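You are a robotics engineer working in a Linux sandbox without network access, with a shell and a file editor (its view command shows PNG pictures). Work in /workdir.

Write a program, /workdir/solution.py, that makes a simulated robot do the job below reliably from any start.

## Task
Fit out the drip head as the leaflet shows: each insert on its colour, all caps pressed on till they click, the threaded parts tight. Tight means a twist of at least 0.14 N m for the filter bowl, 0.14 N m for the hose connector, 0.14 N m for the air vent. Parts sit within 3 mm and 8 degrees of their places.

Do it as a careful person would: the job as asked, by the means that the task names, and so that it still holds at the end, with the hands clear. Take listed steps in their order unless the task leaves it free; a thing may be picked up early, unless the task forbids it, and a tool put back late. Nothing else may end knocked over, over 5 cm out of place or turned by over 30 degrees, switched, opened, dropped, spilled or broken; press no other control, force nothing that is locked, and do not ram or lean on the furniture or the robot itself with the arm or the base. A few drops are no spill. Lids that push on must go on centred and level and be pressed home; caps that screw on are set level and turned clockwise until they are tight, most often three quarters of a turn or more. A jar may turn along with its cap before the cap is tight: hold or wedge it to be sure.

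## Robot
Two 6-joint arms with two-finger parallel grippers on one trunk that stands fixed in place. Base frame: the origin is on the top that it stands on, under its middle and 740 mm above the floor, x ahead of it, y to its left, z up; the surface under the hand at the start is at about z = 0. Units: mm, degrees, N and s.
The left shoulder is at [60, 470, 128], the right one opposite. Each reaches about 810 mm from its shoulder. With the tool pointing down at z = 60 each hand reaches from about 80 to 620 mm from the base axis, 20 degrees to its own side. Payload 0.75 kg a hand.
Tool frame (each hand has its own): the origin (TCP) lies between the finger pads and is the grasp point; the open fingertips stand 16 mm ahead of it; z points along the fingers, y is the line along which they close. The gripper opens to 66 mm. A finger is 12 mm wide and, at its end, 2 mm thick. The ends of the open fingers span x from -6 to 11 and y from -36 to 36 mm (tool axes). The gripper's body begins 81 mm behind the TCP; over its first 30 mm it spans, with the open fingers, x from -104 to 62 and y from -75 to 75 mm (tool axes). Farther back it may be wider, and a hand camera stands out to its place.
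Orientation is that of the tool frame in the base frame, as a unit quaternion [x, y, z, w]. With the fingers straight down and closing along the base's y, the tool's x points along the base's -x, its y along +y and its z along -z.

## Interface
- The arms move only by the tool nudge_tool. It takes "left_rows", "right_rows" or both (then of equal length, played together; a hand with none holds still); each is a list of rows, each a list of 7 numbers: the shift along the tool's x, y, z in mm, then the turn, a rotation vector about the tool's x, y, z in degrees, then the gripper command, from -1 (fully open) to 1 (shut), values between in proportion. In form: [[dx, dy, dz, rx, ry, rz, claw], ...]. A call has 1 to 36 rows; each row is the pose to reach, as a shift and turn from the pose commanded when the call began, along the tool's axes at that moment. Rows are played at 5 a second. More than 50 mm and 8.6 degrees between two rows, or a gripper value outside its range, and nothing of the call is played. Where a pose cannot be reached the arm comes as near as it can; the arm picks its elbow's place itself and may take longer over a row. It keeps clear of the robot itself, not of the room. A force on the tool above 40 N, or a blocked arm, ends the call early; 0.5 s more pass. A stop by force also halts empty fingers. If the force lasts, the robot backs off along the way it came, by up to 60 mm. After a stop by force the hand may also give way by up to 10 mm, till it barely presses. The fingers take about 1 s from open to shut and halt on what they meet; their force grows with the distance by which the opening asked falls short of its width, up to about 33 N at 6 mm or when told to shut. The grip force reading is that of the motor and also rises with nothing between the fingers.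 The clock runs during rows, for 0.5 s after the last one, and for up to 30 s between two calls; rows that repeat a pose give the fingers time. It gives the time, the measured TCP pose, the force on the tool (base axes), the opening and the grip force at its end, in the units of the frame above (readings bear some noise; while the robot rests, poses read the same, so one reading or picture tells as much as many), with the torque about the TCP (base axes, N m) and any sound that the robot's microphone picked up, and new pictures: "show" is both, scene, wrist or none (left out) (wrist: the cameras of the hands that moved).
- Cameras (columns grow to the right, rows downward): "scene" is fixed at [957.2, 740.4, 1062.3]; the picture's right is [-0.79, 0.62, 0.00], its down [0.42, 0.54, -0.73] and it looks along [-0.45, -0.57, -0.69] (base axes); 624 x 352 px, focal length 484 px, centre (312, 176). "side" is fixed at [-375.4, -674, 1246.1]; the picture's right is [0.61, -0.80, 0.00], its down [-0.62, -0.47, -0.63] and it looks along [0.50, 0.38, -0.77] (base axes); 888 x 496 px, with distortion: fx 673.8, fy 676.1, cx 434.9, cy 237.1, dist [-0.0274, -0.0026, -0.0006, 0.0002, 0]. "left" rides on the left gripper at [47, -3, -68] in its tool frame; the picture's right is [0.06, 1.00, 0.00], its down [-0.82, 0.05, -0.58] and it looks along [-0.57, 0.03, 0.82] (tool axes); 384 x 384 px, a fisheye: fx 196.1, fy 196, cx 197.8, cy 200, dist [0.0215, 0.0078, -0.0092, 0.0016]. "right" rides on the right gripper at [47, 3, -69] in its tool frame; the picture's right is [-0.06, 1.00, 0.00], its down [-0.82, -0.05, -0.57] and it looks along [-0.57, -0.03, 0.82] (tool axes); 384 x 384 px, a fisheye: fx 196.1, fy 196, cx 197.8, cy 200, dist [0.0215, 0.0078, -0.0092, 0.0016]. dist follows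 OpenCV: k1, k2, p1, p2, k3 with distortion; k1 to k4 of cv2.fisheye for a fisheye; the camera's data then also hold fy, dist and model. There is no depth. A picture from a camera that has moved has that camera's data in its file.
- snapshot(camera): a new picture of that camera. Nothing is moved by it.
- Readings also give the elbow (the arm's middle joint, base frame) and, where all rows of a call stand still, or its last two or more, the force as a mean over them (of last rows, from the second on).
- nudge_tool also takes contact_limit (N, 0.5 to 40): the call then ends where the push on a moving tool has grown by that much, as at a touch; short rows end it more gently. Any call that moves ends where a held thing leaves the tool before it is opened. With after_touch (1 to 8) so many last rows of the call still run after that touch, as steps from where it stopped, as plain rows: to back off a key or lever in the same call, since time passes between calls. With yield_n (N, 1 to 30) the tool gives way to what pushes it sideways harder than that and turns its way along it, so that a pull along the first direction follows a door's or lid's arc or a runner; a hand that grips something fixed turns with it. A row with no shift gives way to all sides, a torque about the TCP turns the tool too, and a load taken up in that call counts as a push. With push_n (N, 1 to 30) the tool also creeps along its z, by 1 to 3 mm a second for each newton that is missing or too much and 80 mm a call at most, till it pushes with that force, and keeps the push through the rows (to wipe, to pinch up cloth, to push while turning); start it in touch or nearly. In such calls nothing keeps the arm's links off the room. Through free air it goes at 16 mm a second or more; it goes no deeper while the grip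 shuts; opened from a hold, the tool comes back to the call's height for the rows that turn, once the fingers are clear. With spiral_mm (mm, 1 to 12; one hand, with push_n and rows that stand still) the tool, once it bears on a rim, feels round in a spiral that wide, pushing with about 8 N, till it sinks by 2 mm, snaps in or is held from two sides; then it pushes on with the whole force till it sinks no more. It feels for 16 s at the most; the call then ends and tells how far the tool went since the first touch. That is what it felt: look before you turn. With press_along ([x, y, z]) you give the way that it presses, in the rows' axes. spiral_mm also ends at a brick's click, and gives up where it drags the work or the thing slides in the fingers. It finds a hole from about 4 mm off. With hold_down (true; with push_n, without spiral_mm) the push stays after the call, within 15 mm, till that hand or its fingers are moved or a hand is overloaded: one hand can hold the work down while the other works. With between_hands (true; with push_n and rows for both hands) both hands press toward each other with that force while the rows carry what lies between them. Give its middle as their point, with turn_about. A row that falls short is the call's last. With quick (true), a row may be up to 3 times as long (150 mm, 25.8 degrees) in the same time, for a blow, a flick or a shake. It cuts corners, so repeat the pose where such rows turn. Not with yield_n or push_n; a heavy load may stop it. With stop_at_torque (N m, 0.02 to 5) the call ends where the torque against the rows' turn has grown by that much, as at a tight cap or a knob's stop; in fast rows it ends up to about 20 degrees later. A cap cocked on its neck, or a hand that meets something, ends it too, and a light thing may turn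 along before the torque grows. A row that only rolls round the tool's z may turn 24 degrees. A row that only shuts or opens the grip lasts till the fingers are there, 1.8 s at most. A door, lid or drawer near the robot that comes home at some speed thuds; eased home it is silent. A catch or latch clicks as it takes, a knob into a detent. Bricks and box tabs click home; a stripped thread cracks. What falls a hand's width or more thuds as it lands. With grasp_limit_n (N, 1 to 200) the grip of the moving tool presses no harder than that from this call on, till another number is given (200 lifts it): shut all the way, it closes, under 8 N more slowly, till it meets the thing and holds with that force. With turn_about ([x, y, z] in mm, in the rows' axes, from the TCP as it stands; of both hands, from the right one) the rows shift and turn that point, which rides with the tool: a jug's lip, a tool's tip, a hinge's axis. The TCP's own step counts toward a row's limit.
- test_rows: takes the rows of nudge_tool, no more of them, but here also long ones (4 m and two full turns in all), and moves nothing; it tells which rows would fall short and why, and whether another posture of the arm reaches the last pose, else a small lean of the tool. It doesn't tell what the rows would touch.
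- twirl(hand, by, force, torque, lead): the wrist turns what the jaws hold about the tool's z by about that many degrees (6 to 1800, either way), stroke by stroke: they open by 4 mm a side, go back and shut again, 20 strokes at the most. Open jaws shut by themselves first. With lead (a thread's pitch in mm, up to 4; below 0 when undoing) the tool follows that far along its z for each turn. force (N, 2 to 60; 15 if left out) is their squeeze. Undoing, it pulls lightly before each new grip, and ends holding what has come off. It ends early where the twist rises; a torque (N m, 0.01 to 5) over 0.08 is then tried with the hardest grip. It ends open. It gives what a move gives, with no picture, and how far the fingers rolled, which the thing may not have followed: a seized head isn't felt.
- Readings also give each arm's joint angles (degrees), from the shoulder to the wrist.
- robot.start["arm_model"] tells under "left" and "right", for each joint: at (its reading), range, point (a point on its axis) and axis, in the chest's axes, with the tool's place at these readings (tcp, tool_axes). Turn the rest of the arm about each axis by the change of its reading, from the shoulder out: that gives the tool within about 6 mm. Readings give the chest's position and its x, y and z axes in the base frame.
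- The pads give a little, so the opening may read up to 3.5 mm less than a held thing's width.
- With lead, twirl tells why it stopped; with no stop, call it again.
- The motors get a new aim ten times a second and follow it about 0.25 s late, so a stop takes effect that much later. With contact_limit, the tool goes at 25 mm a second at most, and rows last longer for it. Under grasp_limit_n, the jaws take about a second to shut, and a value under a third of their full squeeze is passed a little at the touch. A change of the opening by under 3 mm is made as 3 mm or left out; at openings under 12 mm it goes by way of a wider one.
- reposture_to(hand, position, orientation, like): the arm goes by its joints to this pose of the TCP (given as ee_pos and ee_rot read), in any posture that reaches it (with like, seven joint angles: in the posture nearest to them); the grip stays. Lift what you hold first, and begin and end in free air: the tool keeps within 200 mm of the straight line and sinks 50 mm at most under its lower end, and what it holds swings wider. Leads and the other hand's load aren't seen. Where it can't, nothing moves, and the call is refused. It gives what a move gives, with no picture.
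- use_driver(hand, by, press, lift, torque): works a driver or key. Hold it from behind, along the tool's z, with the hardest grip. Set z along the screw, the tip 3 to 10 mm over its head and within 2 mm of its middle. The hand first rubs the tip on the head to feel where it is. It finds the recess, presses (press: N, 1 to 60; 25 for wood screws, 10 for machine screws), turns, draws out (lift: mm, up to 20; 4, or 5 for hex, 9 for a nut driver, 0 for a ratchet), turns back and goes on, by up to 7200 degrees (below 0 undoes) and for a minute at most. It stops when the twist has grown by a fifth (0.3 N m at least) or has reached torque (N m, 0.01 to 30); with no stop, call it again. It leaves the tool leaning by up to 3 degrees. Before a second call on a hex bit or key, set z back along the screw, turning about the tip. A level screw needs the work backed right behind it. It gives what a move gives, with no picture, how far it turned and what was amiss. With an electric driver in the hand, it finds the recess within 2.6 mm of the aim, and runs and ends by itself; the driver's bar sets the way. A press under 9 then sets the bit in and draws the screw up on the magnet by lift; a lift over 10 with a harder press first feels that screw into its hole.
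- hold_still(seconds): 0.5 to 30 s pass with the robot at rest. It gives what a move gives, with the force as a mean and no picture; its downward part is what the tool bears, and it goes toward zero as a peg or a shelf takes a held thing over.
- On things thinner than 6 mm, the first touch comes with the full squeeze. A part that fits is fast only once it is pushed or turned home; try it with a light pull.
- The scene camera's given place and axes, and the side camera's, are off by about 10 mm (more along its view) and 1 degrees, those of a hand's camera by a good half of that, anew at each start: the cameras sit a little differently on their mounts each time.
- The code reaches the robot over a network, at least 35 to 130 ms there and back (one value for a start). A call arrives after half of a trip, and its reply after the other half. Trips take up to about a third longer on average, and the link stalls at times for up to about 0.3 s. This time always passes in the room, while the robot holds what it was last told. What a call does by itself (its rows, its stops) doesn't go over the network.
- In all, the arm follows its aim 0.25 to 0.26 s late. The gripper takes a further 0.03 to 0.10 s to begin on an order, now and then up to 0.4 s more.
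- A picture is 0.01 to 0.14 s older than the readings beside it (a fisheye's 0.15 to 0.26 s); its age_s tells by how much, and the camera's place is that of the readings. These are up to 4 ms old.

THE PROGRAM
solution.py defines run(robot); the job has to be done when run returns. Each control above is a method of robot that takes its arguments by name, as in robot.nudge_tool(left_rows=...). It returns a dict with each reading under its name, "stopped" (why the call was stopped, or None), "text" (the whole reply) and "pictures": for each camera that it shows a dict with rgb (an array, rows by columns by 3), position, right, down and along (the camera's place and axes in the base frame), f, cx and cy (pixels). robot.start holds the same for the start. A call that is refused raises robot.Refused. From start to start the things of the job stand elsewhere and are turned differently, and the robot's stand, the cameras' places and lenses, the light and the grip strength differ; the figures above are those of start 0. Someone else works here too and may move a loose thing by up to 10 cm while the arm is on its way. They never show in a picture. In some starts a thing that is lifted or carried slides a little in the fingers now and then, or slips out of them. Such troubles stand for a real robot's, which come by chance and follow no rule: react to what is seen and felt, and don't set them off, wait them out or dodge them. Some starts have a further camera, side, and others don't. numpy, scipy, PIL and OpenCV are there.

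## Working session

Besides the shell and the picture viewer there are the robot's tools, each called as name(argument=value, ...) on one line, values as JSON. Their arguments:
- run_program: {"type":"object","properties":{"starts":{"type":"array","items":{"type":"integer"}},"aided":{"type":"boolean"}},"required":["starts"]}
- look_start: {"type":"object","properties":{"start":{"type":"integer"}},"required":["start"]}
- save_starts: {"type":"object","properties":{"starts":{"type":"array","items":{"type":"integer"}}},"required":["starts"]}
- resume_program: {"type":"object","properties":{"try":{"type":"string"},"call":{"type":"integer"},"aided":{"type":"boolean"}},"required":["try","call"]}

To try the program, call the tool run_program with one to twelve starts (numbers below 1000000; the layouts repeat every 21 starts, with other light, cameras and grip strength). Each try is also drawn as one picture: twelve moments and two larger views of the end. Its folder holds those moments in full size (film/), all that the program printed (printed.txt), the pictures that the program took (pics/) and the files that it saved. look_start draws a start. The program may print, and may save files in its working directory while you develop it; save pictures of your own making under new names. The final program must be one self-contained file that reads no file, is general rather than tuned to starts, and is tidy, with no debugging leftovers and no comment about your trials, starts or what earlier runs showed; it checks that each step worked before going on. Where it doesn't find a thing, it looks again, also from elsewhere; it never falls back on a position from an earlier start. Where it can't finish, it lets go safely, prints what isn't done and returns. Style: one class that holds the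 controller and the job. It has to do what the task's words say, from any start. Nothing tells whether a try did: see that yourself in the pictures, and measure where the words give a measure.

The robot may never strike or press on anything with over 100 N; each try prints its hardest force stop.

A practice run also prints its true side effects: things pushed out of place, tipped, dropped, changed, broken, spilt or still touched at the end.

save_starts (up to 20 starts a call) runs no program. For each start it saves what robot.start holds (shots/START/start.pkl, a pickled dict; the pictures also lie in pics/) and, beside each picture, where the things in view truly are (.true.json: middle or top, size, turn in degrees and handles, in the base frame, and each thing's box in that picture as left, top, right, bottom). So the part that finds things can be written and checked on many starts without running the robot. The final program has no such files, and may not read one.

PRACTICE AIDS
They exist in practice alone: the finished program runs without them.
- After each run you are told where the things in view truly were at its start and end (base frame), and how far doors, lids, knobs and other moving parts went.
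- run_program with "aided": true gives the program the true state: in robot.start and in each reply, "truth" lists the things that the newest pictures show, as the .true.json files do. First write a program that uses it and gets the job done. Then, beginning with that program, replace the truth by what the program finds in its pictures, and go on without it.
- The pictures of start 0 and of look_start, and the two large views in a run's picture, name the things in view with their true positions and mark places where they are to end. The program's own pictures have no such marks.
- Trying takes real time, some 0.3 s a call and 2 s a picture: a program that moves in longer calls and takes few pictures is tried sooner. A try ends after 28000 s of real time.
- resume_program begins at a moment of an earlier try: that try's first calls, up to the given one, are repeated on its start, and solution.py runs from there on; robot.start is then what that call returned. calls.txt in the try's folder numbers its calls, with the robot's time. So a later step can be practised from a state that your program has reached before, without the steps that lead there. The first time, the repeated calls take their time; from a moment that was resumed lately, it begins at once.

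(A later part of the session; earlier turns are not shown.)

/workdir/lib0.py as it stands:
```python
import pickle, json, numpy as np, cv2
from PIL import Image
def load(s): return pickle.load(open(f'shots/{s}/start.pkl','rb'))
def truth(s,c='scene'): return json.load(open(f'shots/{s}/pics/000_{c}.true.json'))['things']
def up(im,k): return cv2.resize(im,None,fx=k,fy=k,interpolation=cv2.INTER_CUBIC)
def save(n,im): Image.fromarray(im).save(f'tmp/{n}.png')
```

View /workdir/tmp/side0.png

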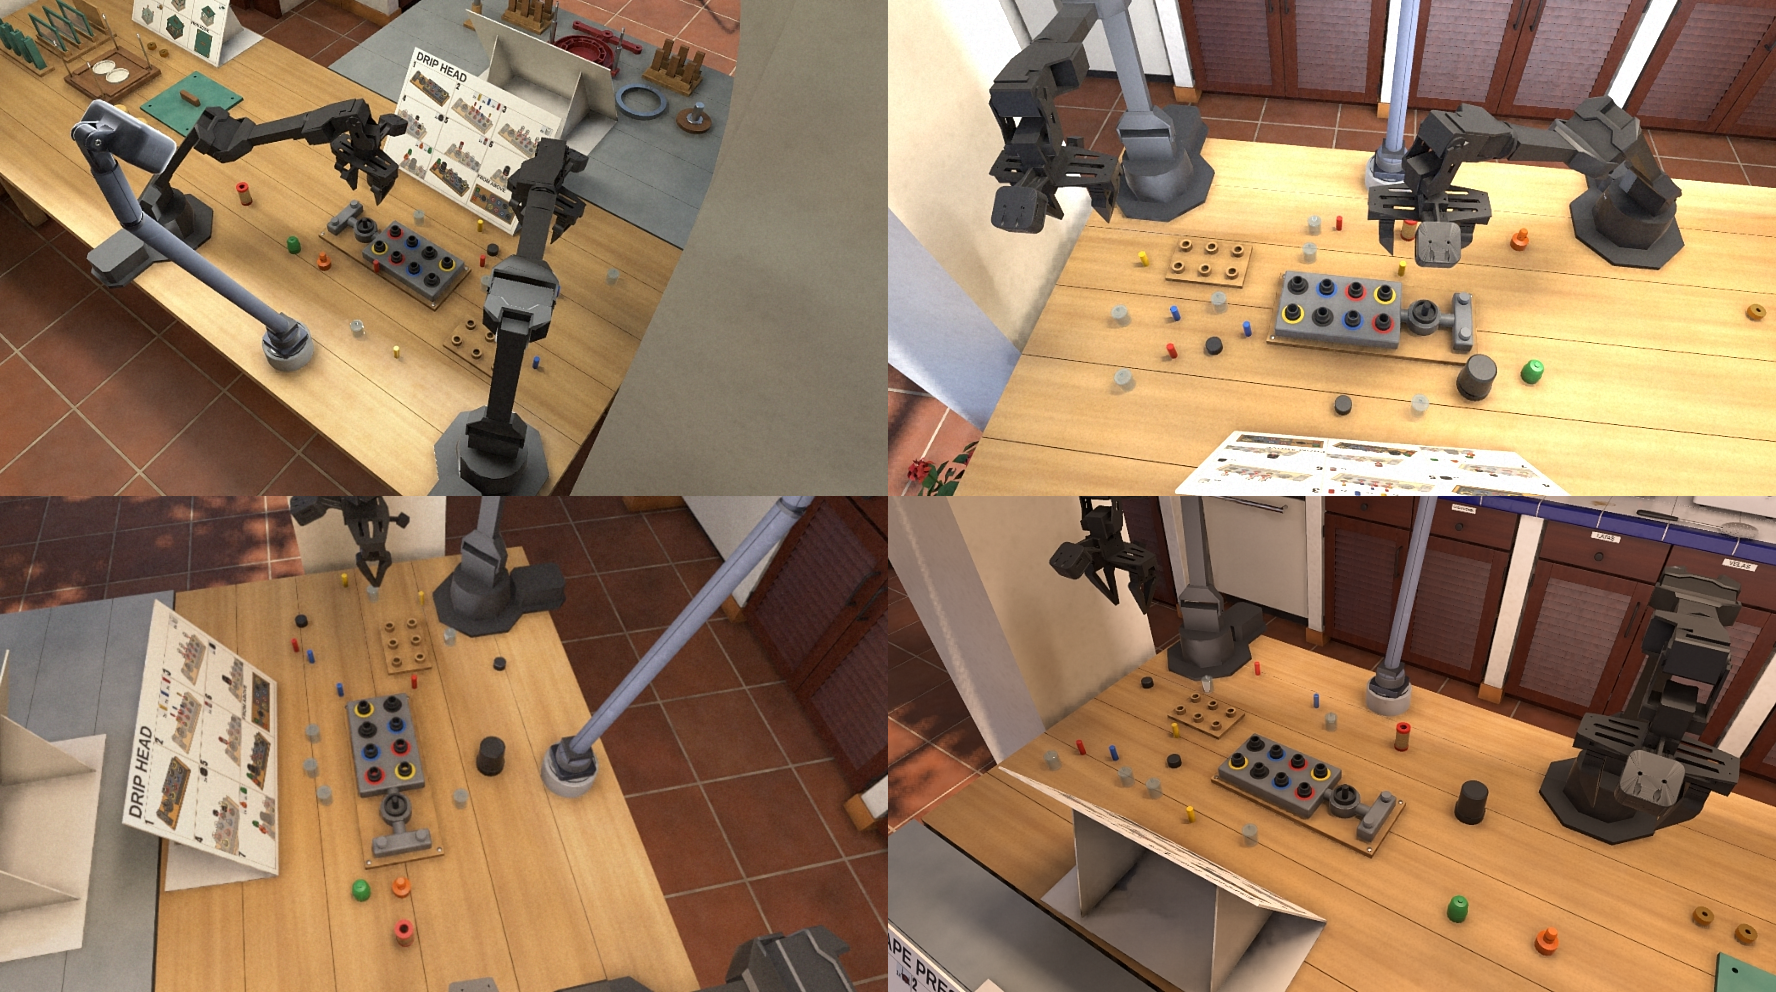

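View /workdir/tmp/side1.png

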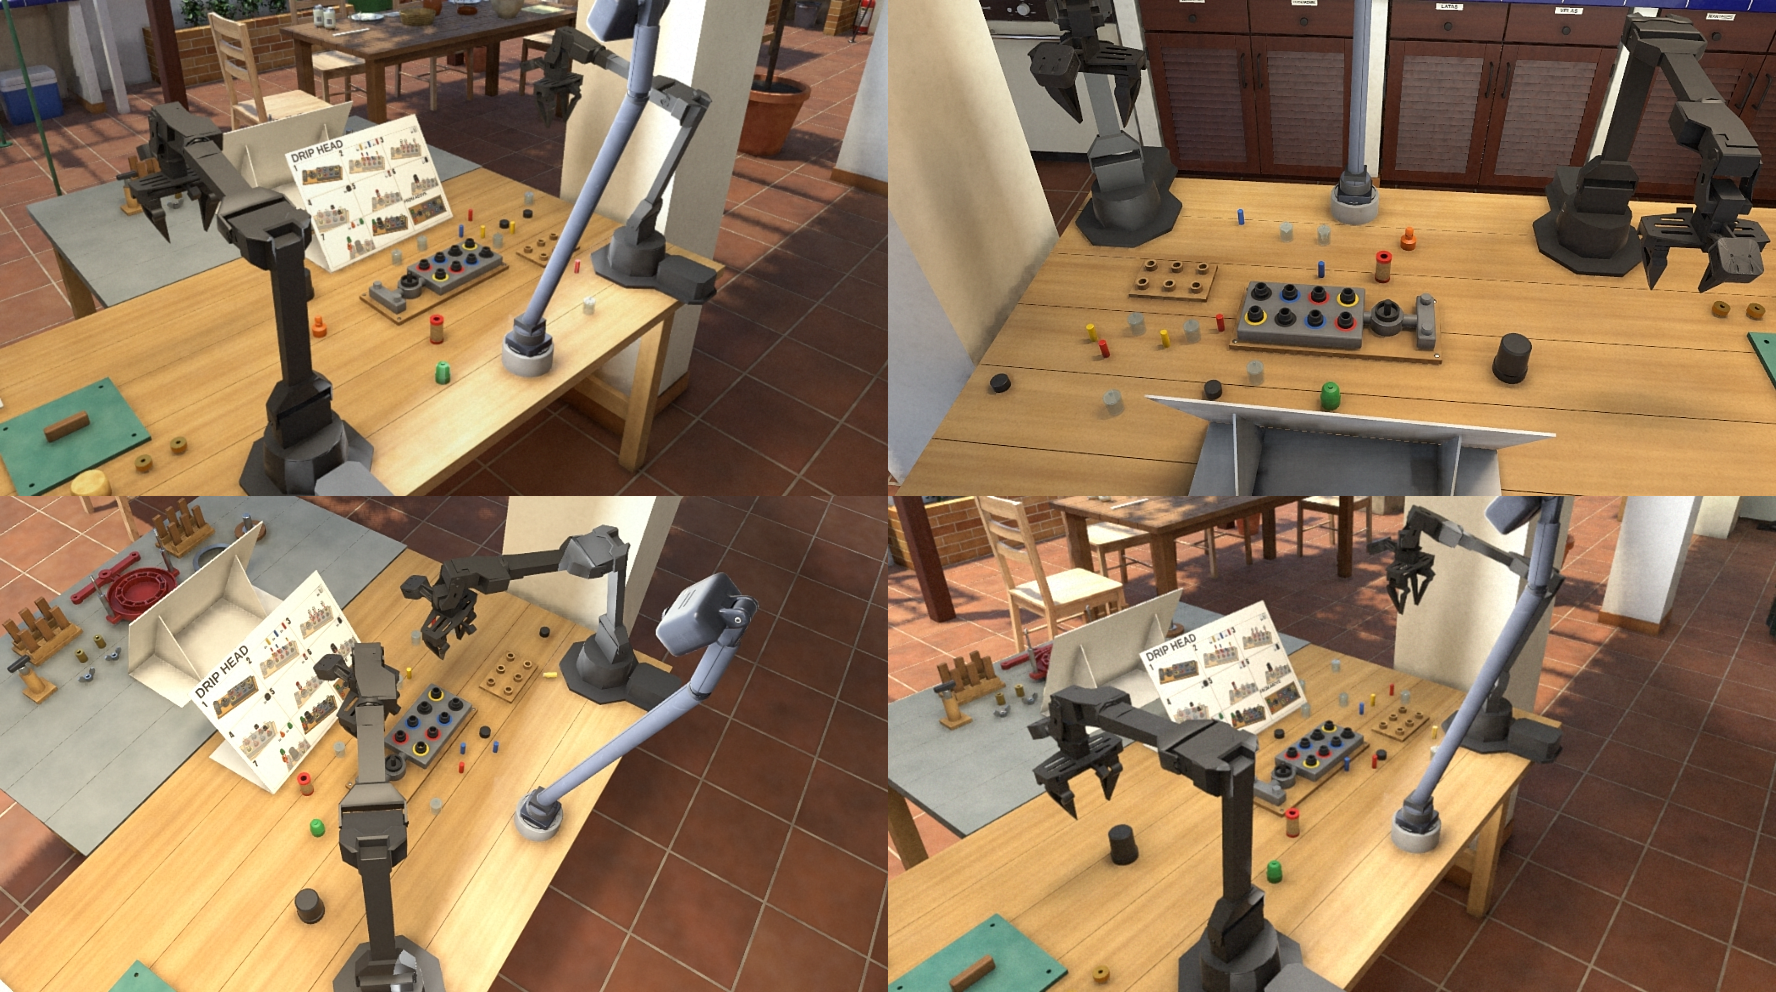

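```bash
cd /workdir; python3 -c "
from lib0 import *
im=np.full((800,1400,3),255,np.uint8)
col={'red':(255,0,0),'blue':(0,0,255),'yellow':(200,180,0),'clear':(0,200,200),'blanking':(0,0,0),'filter s':(255,0,255),'filter b':(120,120,120)}
def px(p): return (int(700-p[1]),int(700-p[0]))
for x in range(0,701,100): cv2.line(im,px((x,-700)),px((x,700)),(220,220,220)); cv2.putText(im,str(x),px((x,690)),0,.4,(0,0,0))
for y in range(-600,601,100): cv2.line(im,px((-100,y)),px((700,y)),(220,220,220)); cv2.putText(im,str(y),px((-80,y)),0,.4,(0,0,0))
for s in range(20):
    T=truth(s)
    for t in T:
        c=[v for k,v in col.items() if t['name'].startswith(k)][0]
        cv2.circle(im,px(t['centre']),int(t['size'][0]/2),c,2 if t['tilt']==0 else -1)
        if t['tilt'] or t['foot_top_z'][0]>0: print(s,t)
    C=np.array([t['centre'][:2] for t in T]); D=np.linalg.norm(C[:,None]-C[None],axis=2)+np.eye(16)*999
    print(s,'min dist',D.min().round())
for sg in (1,-1): cv2.circle(im,px((60,470*sg)),100,(0,0,0))
save('a',im)
"; python3 -c "import matplotlib; print(matplotlib.__version__)"; python3 -c "import torch"; python3 -c "import sklearn"; python3 -c "import numba"; which gcc g++ cc; pip list 2>/dev/null
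```

```text
0 {'name': 'red flow insert', 'centre': [263.0, -17.0, 29.0], 'size': [12.0, 12.0, 34.0], 'yaw': 163.0, 'tilt': 0, 'foot_top_z': [12.0, 46.0]}
0 min dist 47.0
1 min dist 48.0
2 min dist 48.0
3 min dist 59.0
4 min dist 43.0
5 min dist 45.0
6 {'name': 'yellow flow insert', 'centre': [164.0, -382.0, 6.0], 'size': [12.0, 12.0, 34.0], 'yaw': -54.0, 'tilt': 90, 'foot_top_z': [-2.0, 14.0], 'box': [178, 185, 190, 195]}
6 min dist 38.0
7 min dist 48.0
8 min dist 48.0
9 {'name': 'red flow insert', 'centre': [263.0, -381.0, 6.0], 'size': [12.0, 12.0, 34.0], 'yaw': -70.0, 'tilt': 90, 'foot_top_z': [-2.0, 14.0], 'box': [347, 147, 357, 151]}
9 min dist 69.0
10 {'name': 'blue flow insert', 'centre': [418.0, -43.0, 6.0], 'size': [12.0, 12.0, 34.0], 'yaw': -83.0, 'tilt': 90, 'foot_top_z': [-1.0, 13.0], 'box': [333, 149, 343, 158]}
10 min dist 34.0
11 {'name': 'red flow insert', 'centre': [261.0, -137.0, 29.0], 'size': [12.0, 12.0, 34.0], 'yaw': 108.0, 'tilt': 0, 'foot_top_z': [12.0, 46.0], 'box': [344, 182, 349, 191]}
11 {'name': 'yellow flow insert', 'centre': [280.0, -282.0, 27.0], 'size': [12.0, 12.0, 34.0], 'yaw': -159.0, 'tilt': 0, 'foot_top_z': [10.0, 44.0]}
11 min dist 62.0
12 min dist 55.0
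13 {'name': 'yellow flow insert', 'centre': [100.0, -340.0, 6.0], 'size': [12.0, 12.0, 34.0], 'yaw': 142.0, 'tilt': 90, 'foot_top_z': [-2.0, 14.0], 'box': [407, 178, 419, 183]}
13 {'name': 'blue flow insert', 'centre': [197.0, -340.0, 6.0], 'size': [12.0, 12.0, 34.0], 'yaw': 11.0, 'tilt': 90, 'foot_top_z': [-1.0, 13.0], 'box': [381, 160, 389, 170]}
13 min dist 53.0
14 min dist 50.0
15 {'name': 'blue flow insert', 'centre': [214.0, -163.0, 29.0], 'size': [12.0, 12.0, 34.0], 'yaw': -175.0, 'tilt': 0, 'foot_top_z': [12.0, 46.0], 'box': [339, 145, 344, 154]}
15 min dist 32.0
16 min dist 56.0
17 min dist 36.0
18 min dist 46.0
19 {'name': 'blue flow insert', 'centre': [257.0, -270.0, 27.0], 'size': [12.0, 12.0, 34.0], 'yaw': -94.0, 'tilt': 0, 'foot_top_z': [10.0, 44.0], 'box': [358, 161, 364, 173]}
19 min dist 46.0Traceback (most recent call last):
  File "<string>", line 1, in <module>
    import matplotlib; print(matplotlib.__version__)
    ^^^^^^^^^^^^^^^^^
ModuleNotFoundError: No module named 'matplotlib'
Traceback (most recent call last):
  File "<string>", line 1, in <module>
    import torch
ModuleNotFoundError: No module named 'torch'
Traceback (most recent call last):
  File "<string>", line 1, in <module>
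    import sklearn
ModuleNotFoundError: No module named 'sklearn'
Traceback (most recent call last):
  File "<string>", line 1, in <module>
    import numba
ModuleNotFoundError: No module named 'numba'
which: no gcc in (/usr/local/sbin:/usr/local/bin:/usr/sbin:/usr/bin:/sbin:/bin)
which: no g++ in (/usr/local/sbin:/usr/local/bin:/usr/sbin:/usr/bin:/sbin:/bin)
which: no cc in (/usr/local/sbin:/usr/local/bin:/usr/sbin:/usr/bin:/sbin:/bin)
```

View /workdir/tmp/a.png

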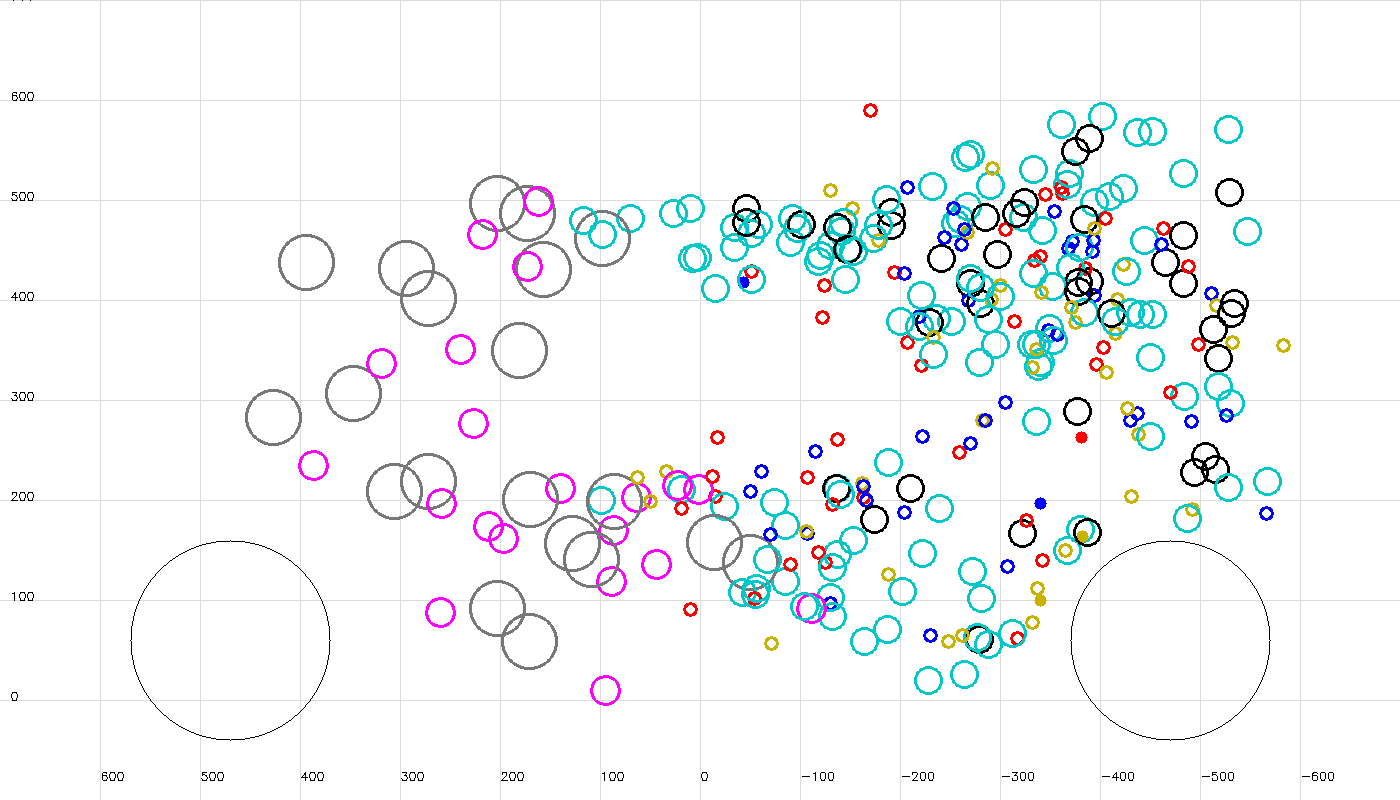

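View /workdir/tmp/side2.png

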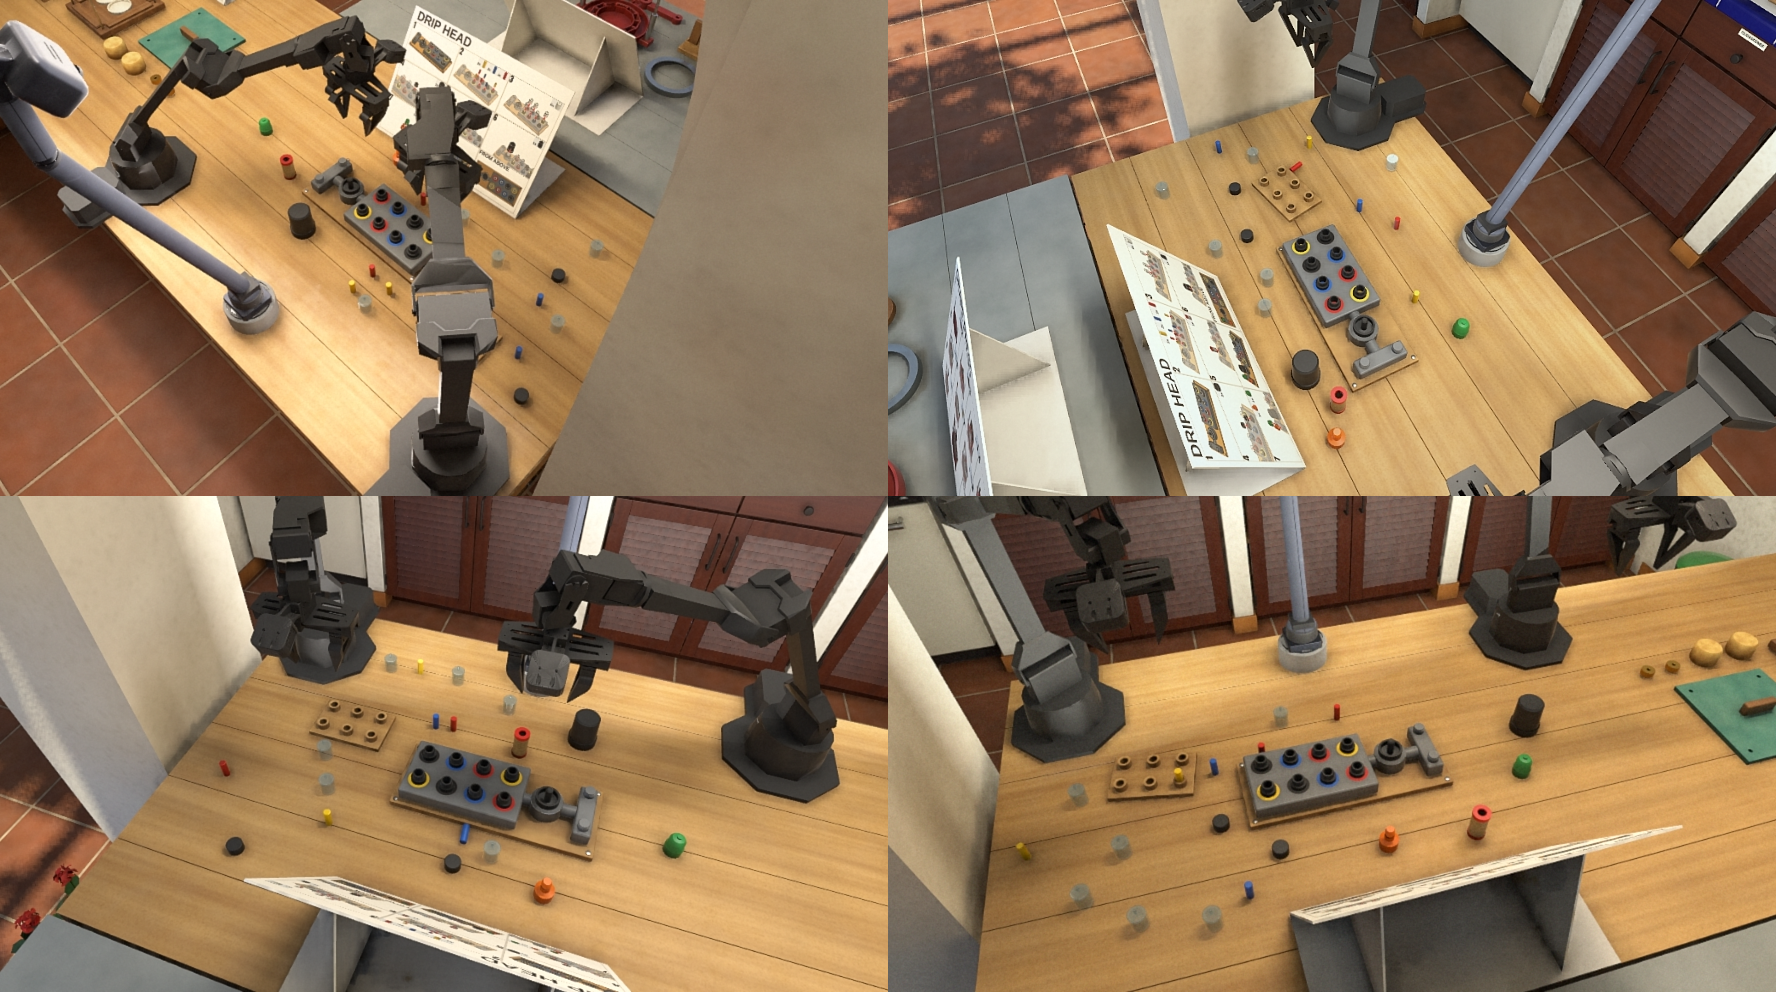

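View /workdir/tmp/side3.png

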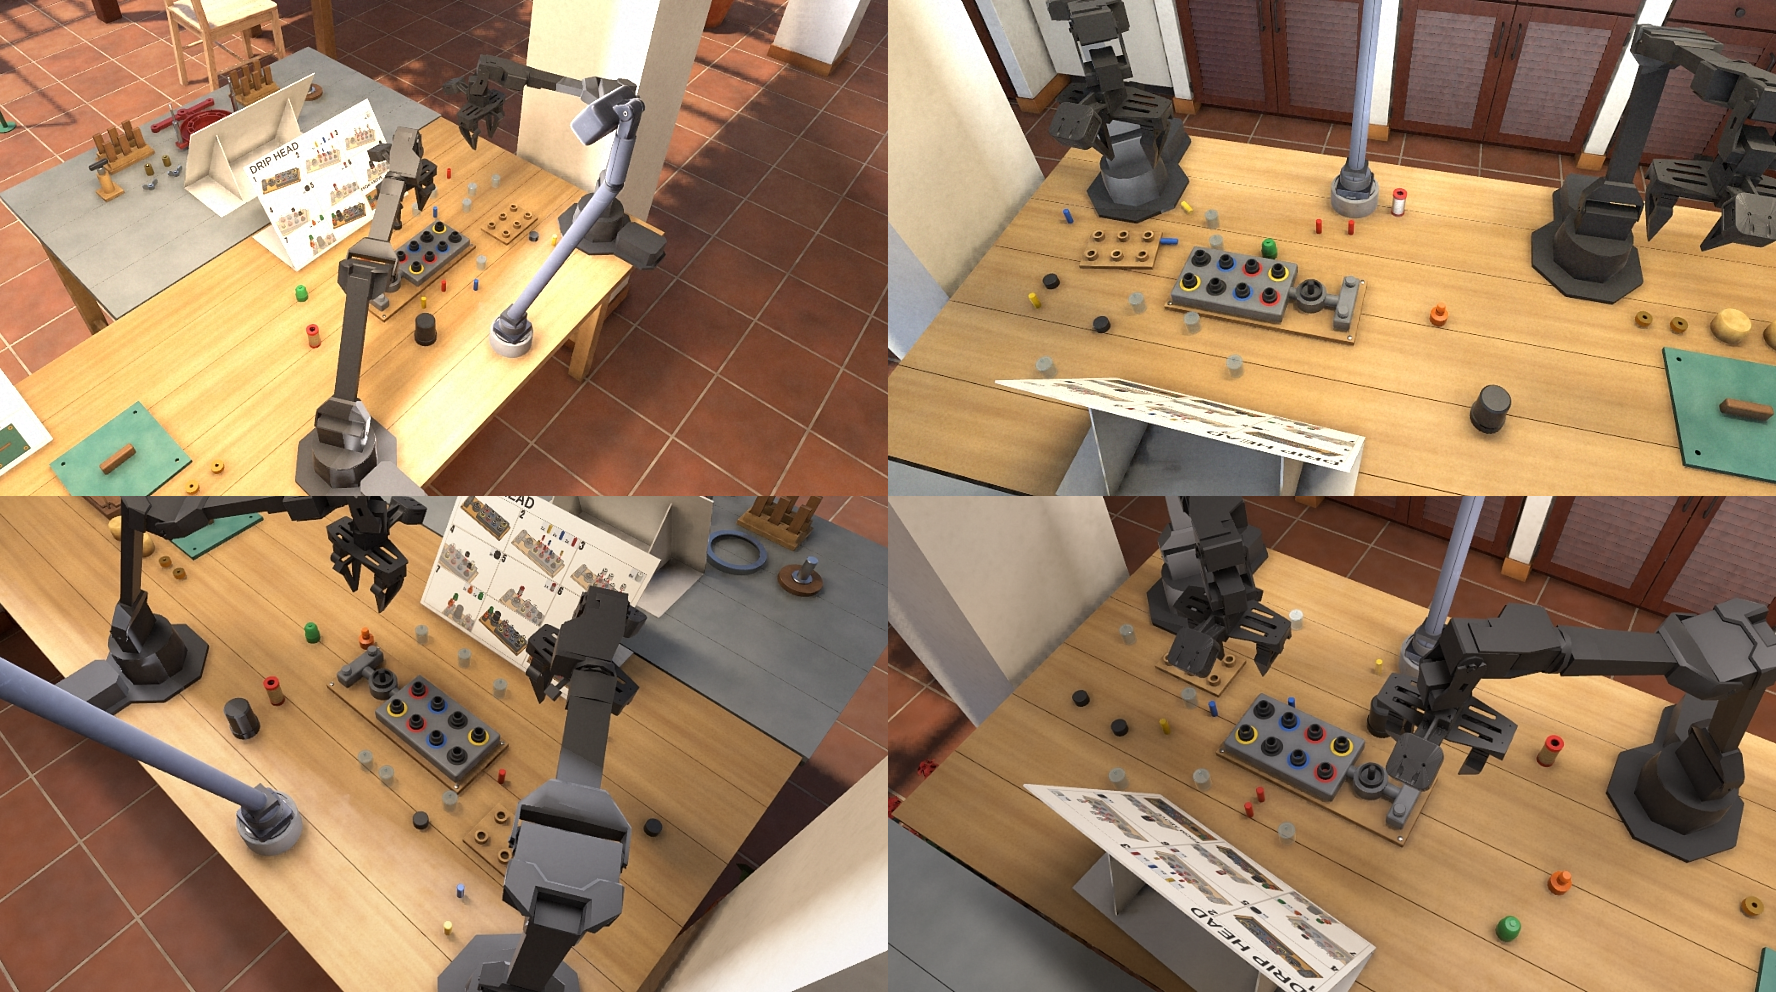

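View /workdir/tmp/side4.png

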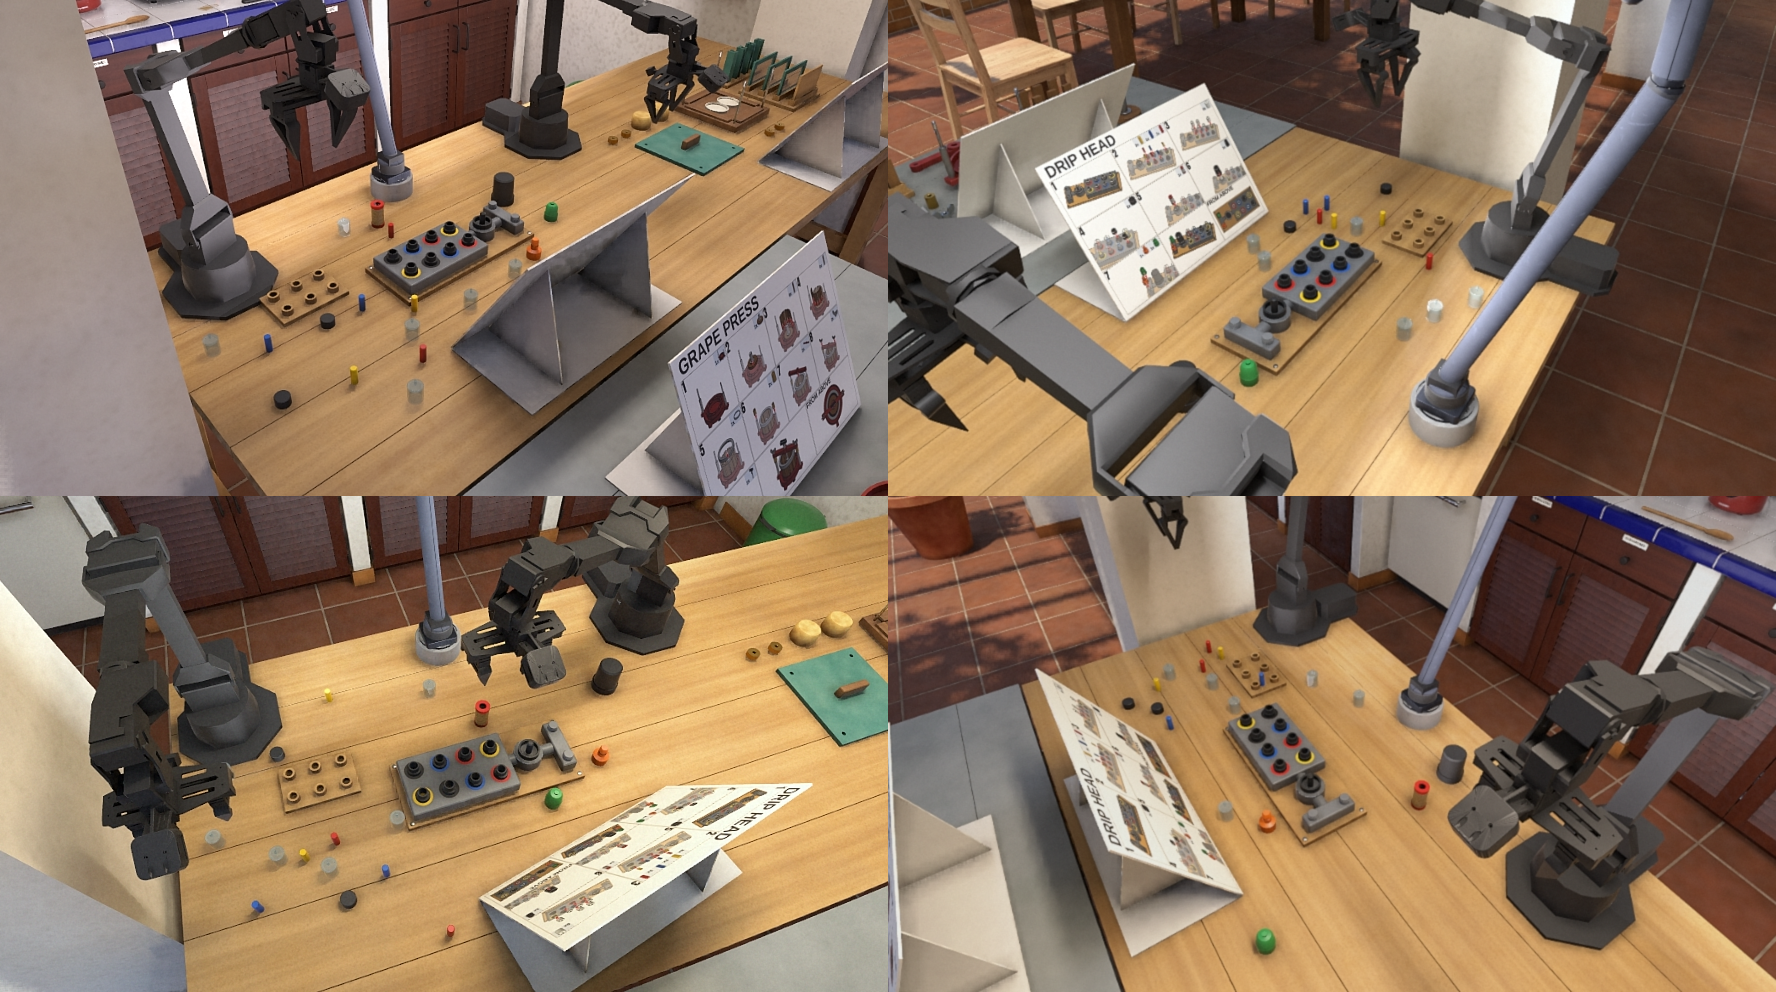

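save_starts(starts=[20,21,22,23,27,30,31,34,42,63])

```text
shots/20: start.pkl, pics/000_scene.true.json, pics/000_right.true.json, pics/000_left.true.json, pics/000_side.true.json
shots/21: start.pkl, pics/000_scene.true.json, pics/000_right.true.json, pics/000_left.true.json, pics/000_side.true.json
shots/22: start.pkl, pics/000_scene.true.json, pics/000_right.true.json, pics/000_left.true.json, pics/000_side.true.json
shots/23: start.pkl, pics/000_scene.true.json, pics/000_right.true.json, pics/000_left.true.json, pics/000_side.true.json
shots/27: start.pkl, pics/000_scene.true.json, pics/000_right.true.json, pics/000_left.true.json, pics/000_side.true.json
shots/30: start.pkl, pics/000_scene.true.json, pics/000_right.true.json, pics/000_left.true.json, pics/000_side.true.json
shots/31: start.pkl, pics/000_scene.true.json, pics/000_right.true.json, pics/000_left.true.json, pics/000_side.true.json
shots/34: start.pkl, pics/000_scene.true.json, pics/000_right.true.json, pics/000_left.true.json, pics/000_side.true.json
shots/42: start.pkl, pics/000_scene.true.json, pics/000_right.true.json, pics/000_left.true.json, pics/000_side.true.json
shots/63: start.pkl, pics/000_scene.true.json, pics/000_right.true.json, pics/000_left.true.json, pics/000_side.true.json
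```

```bash
cd /workdir; python3 -c "
from lib0 import *
for s in (0,21,42,63,1,22,20):
    d=load(s); print(s,list(d['pictures']),d['left_ee_pos'],d['right_ee_pos'],d['pictures']['scene']['position'],d['pictures']['side']['position'] if 'side' in d['pictures'] else None,[t['centre'][:2] for t in truth(s)[:7]], [t for t in truth(s) if t['tilt']])
ims=[load(s)['pictures']['left']['rgb'] for s in (1,6,8,10,12,14,15,18,21,42,63,22)]
save('a',np.vstack([np.hstack(ims[i:i+4]) for i in (0,4,8)]))
ims=[load(s)['pictures']['scene']['rgb'] for s in (1,2,6,14,16,20)]
save('b',np.vstack([np.hstack(ims[i:i+2]) for i in (0,2,4)]))
"
```

```text
0 ['scene', 'right', 'left', 'side'] [290.3, 12.9, 238.2] [415.0, -321.8, 239.0] [ 957.2  740.4 1062.3] [-375.4 -674.  1246.1] [[263.0, -17.0], [280.0, -430.0], [126.0, -188.0], [510.0, -130.0], [428.0, -194.0], [459.0, -372.0], [235.0, 387.0]] []
21 ['scene', 'right', 'left', 'side'] [289.2, 30.4, 238.5] [375.9, -302.1, 239.4] [875.3 374.6 872.3] [-318.8  835.7 1105.4] [[263.0, -17.0], [280.0, -430.0], [126.0, -188.0], [510.0, -130.0], [428.0, -194.0], [459.0, -372.0], [235.0, 387.0]] []
42 ['scene', 'right', 'left', 'side'] [396.5, 470.0, 276.9] [370.2, -305.6, 281.7] [-326.8  843.8 1159.1] [860.8 415.3 916.9] [[263.0, -17.0], [280.0, -430.0], [126.0, -188.0], [510.0, -130.0], [428.0, -194.0], [459.0, -372.0], [235.0, 387.0]] []
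63 ['scene', 'right', 'left', 'side'] [352.3, 45.2, 238.3] [318.8, -271.2, 270.8] [-443.7  681.  1154.9] [1382.4 -551.2 1433.9] [[263.0, -17.0], [280.0, -430.0], [126.0, -188.0], [510.0, -130.0], [428.0, -194.0], [459.0, -372.0], [235.0, 387.0]] []
1 ['scene', 'right', 'left', 'side'] [352.2, 43.6, 237.8] [376.3, -423.0, 274.6] [-297.7  910.9 1394.3] [826.9 -42.1 847.1] [[136.0, -90.0], [384.0, -219.0], [266.0, -438.0], [229.0, 34.0], [440.0, -334.0], [370.0, -348.0], [136.0, 44.0]] []
22 ['scene', 'right', 'left', 'side'] [396.2, 470.1, 235.8] [392.0, -363.1, 240.0] [-245.4  412.7  940.9] [  16.1 -577.   940. ] [[136.0, -90.0], [384.0, -219.0], [266.0, -438.0], [228.0, 34.0], [440.0, -334.0], [370.0, -348.0], [136.0, 44.0]] []
20 ['scene', 'right', 'left', 'side'] [396.4, 470.2, 277.8] [349.3, -394.0, 282.2] [-309.5  571.2 1289.8] [-199.7 -736.7 1289.6] [[383.0, -211.0], [141.0, -127.0], [336.0, -232.0], [207.0, -129.0], [210.0, -201.0], [219.0, -462.0], [172.0, 52.0]] [{'name': 'red flow insert', 'centre': [383.0, -211.0, 6.0], 'size': [12.0, 12.0, 34.0], 'yaw': -18.0, 'tilt': 90, 'foot_top_z': [-1.0, 13.0], 'box': [298, 149, 308, 156]}]
```

View /workdir/tmp/a.png

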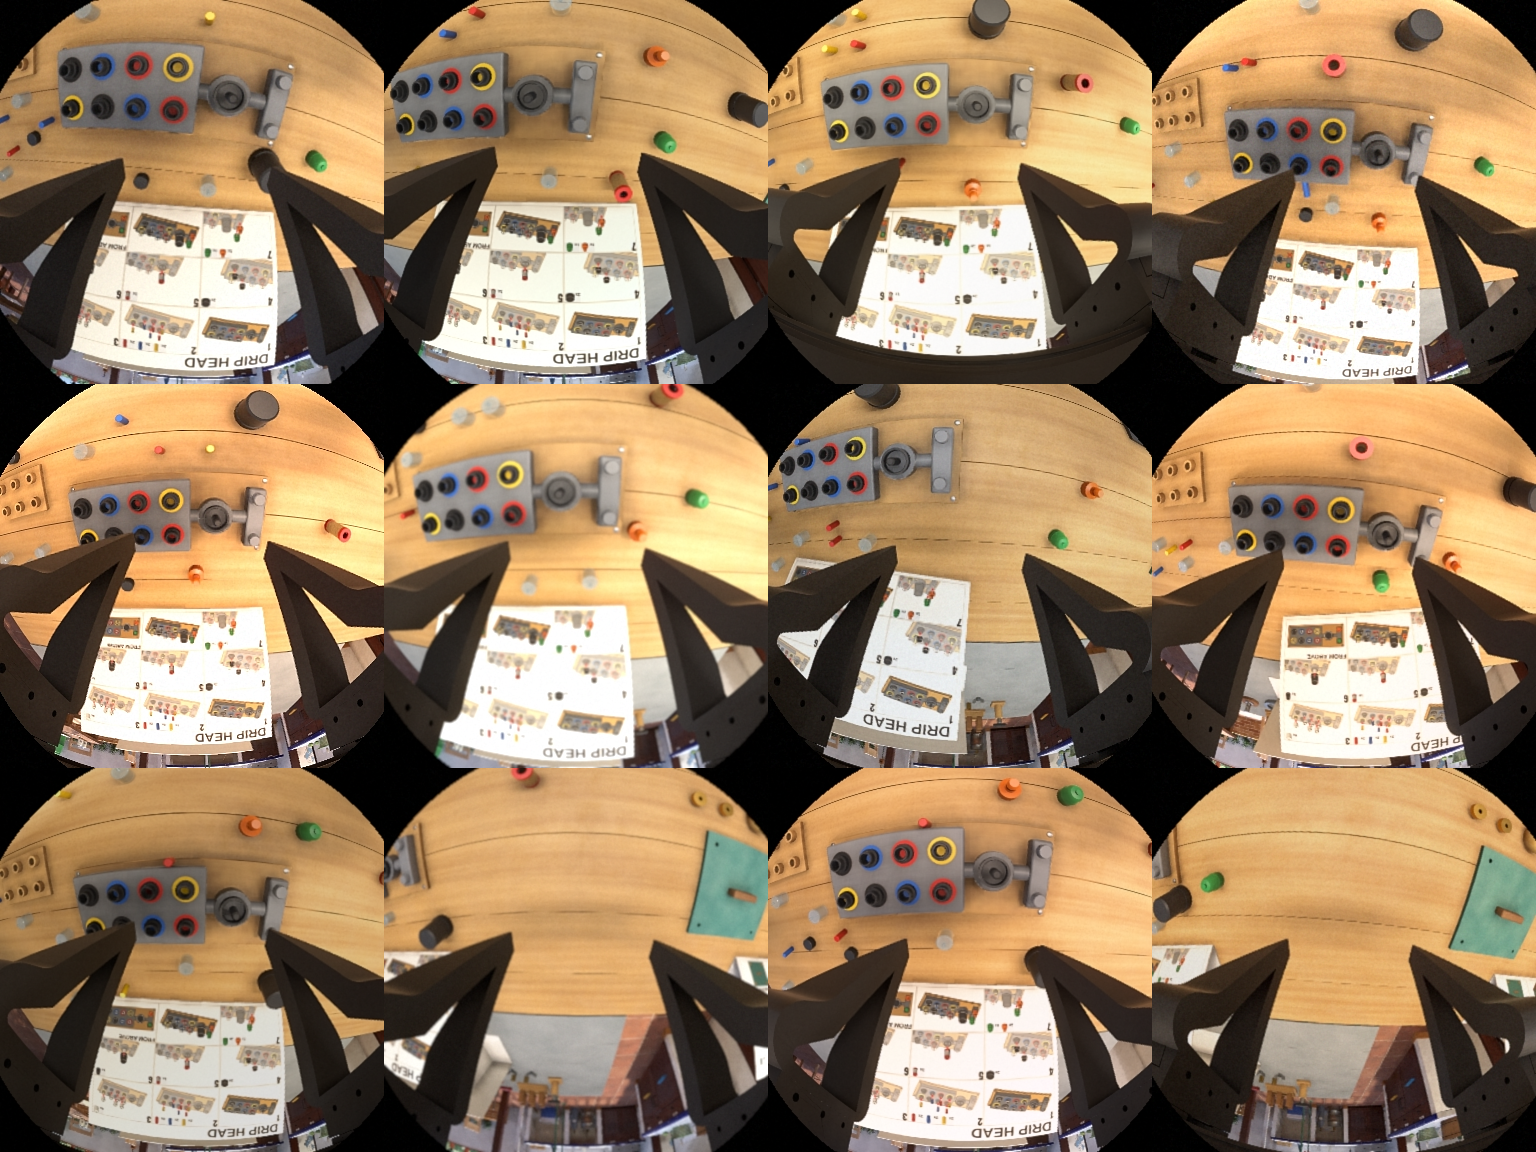

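View /workdir/tmp/b.png

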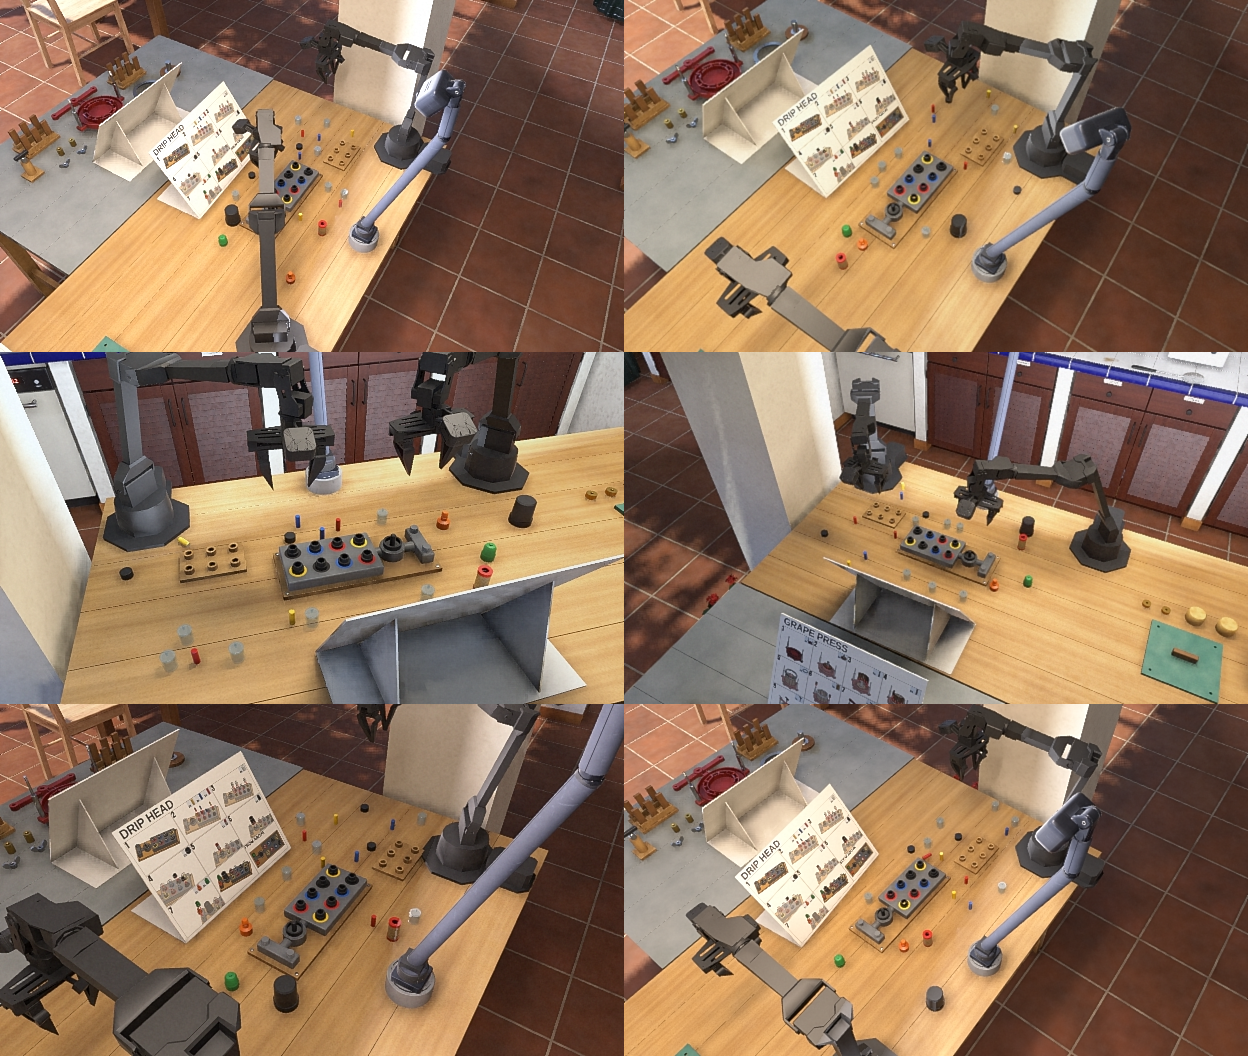

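```bash
cd /workdir; cat > exp_base.py <<'E'
import numpy as np, pickle, time, os, sys
from scipy.spatial.transform import Rotation as Rot
np.set_printoptions(precision=2, suppress=True, linewidth=200)
DOWN = np.diag([-1., 1., -1.])
def Rz(a): return Rot.from_euler('z', a, degrees=True).as_matrix()
def Ry(a): return Rot.from_euler('y', a, degrees=True).as_matrix()
def Rx(a): return Rot.from_euler('x', a, degrees=True).as_matrix()
class X:
    def __init__(s, robot):
        s.robot = robot; s.r = robot.start; s.log = [('start', {}, robot.start)]
        s.grip = {'left': -1., 'right': -1.}
        s.cmd = {h: s.pose(h) for h in ('left', 'right')}
    def call(s, name, tag='', **k):
        r = getattr(s.robot, name)(**k)
        s.log.append((name + ':' + tag, k, r))
        if 'clock' in r and 'left_ee_pos' in r: s.r = r
        return r
    def pose(s, h):
        return np.array(s.r[h + '_ee_pos'], float), Rot.from_quat(s.r[h + '_ee_rot']).as_matrix()
    def path(s, h, poses, grip=None, tag='', **k):
        p0, R0 = s.cmd[h]
        if grip is not None: s.grip[h] = grip
        rows = [[*map(float, R0.T @ (p - p0)), *map(float, Rot.from_matrix(R0.T @ R).as_rotvec(degrees=True)), s.grip[h]] for p, R in poses]
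        r = s.call('nudge_tool', tag, **{h + '_rows': rows}, **k)
        s.cmd[h] = poses[-1]
        if r['stopped']: print('STOPPED', tag, r['stopped'])
        return r
    def go(s, h, p, R=None, step=30, hold=0, **k):
        p0, R0 = s.cmd[h]; p = np.array(p, float)
        if R is None: R = R0
        rv = Rot.from_matrix(R0.T @ R).as_rotvec()
        n = int(max(1, np.ceil(np.linalg.norm(p - p0) / step), np.ceil(np.degrees(np.linalg.norm(rv)) / 7)))
        poses = [(p0 + (p - p0) * i / n, R0 @ Rot.from_rotvec(rv * i / n).as_matrix()) for i in range(1, n + 1)]
        return s.path(h, poses + [poses[-1]] * hold, **k)
    def err(s, h):
        p, R = s.pose(h); pc, Rc = s.cmd[h]
        return p - pc, Rot.from_matrix(R @ Rc.T).as_rotvec(degrees=True)
    def show(s, h, tag=''):
        print(tag, h, 'pos', s.pose(h)[0], 'err', *s.err(h), 'F', s.r[h + '_force'], 'q', s.r[h + '_joint angles'], 'w', s.r[h+'_gripper_width'], 't', s.r['clock'])
    def save(s):
        pickle.dump(s.log, open('log.pkl', 'wb'))
E
cat exp_base.py > solution.py; cat >> solution.py <<'E'
def run(robot):
    x = X(robot)
    print(os.getcwd(), os.listdir('.'), os.path.exists('/workdir/lib0.py'), sys.version, os.cpu_count())
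    print([a for a in dir(robot) if not a.startswith('_')])
    try:
        t=time.time()
        h='left'
        r=x.go(h,[330,0,200],DOWN,show='wrist',hold=2); x.show(h); print(r['text'])
        for p,R in [([340,-30,130],DOWN),([340,-30,100],DOWN),([350,90,110],DOWN),([350,150,100],DOWN),([330,150,170],DOWN),([215,150,90],DOWN),([215,215,90],DOWN),([240,200,150],DOWN),([250,387,110],DOWN),([300,300,200],DOWN),([430,100,230],Ry(-25)@DOWN),([450,100,170],Ry(-15)@DOWN),([450,-80,170],Ry(-15)@DOWN),([400,0,200],DOWN),([330,300,250],DOWN)]:
            x.go(h,p,R,show='wrist',hold=2); x.show(h)
        h='right'
        for p,R in [([400,-300,150],DOWN),([382,-236,90],DOWN),([428,-194,80],DOWN),([446,-297,60],DOWN),([459,-372,60],DOWN),([400,-300,150],DOWN),([340,-100,150],DOWN),([340,-100,150],Rz(60)@DOWN),([340,-100,150],Rz(-40)@DOWN),([340,-50,150],DOWN)]:
            x.go(h,p,R,show='wrist',hold=2); x.show(h)
        print('real',time.time()-t); t=time.time()
        for ax in range(3):
            for d in [1,1,1,1,1,1,1,1,-1,-1,-1,-1,-1,-1,-1,-1,-1,-1,-1,-1,1,1,1,1]:
                p=x.cmd[h][0].copy(); p[ax]+=d
                x.go(h,p); x.show(h,f'step {ax} {d}')
        print('real',time.time()-t); t=time.time()
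        r=x.call('snapshot',camera='right'); print(r.keys(), r['text'])
        r=x.call('test_rows',right_rows=[[0,0,-100,0,0,0,0],[500,0,-100,0,0,0,0],[-900,0,-100,0,0,0,0]]); print(r.keys(), r['text'])
    finally:
        x.save()
E
```

```text
(no output)
```

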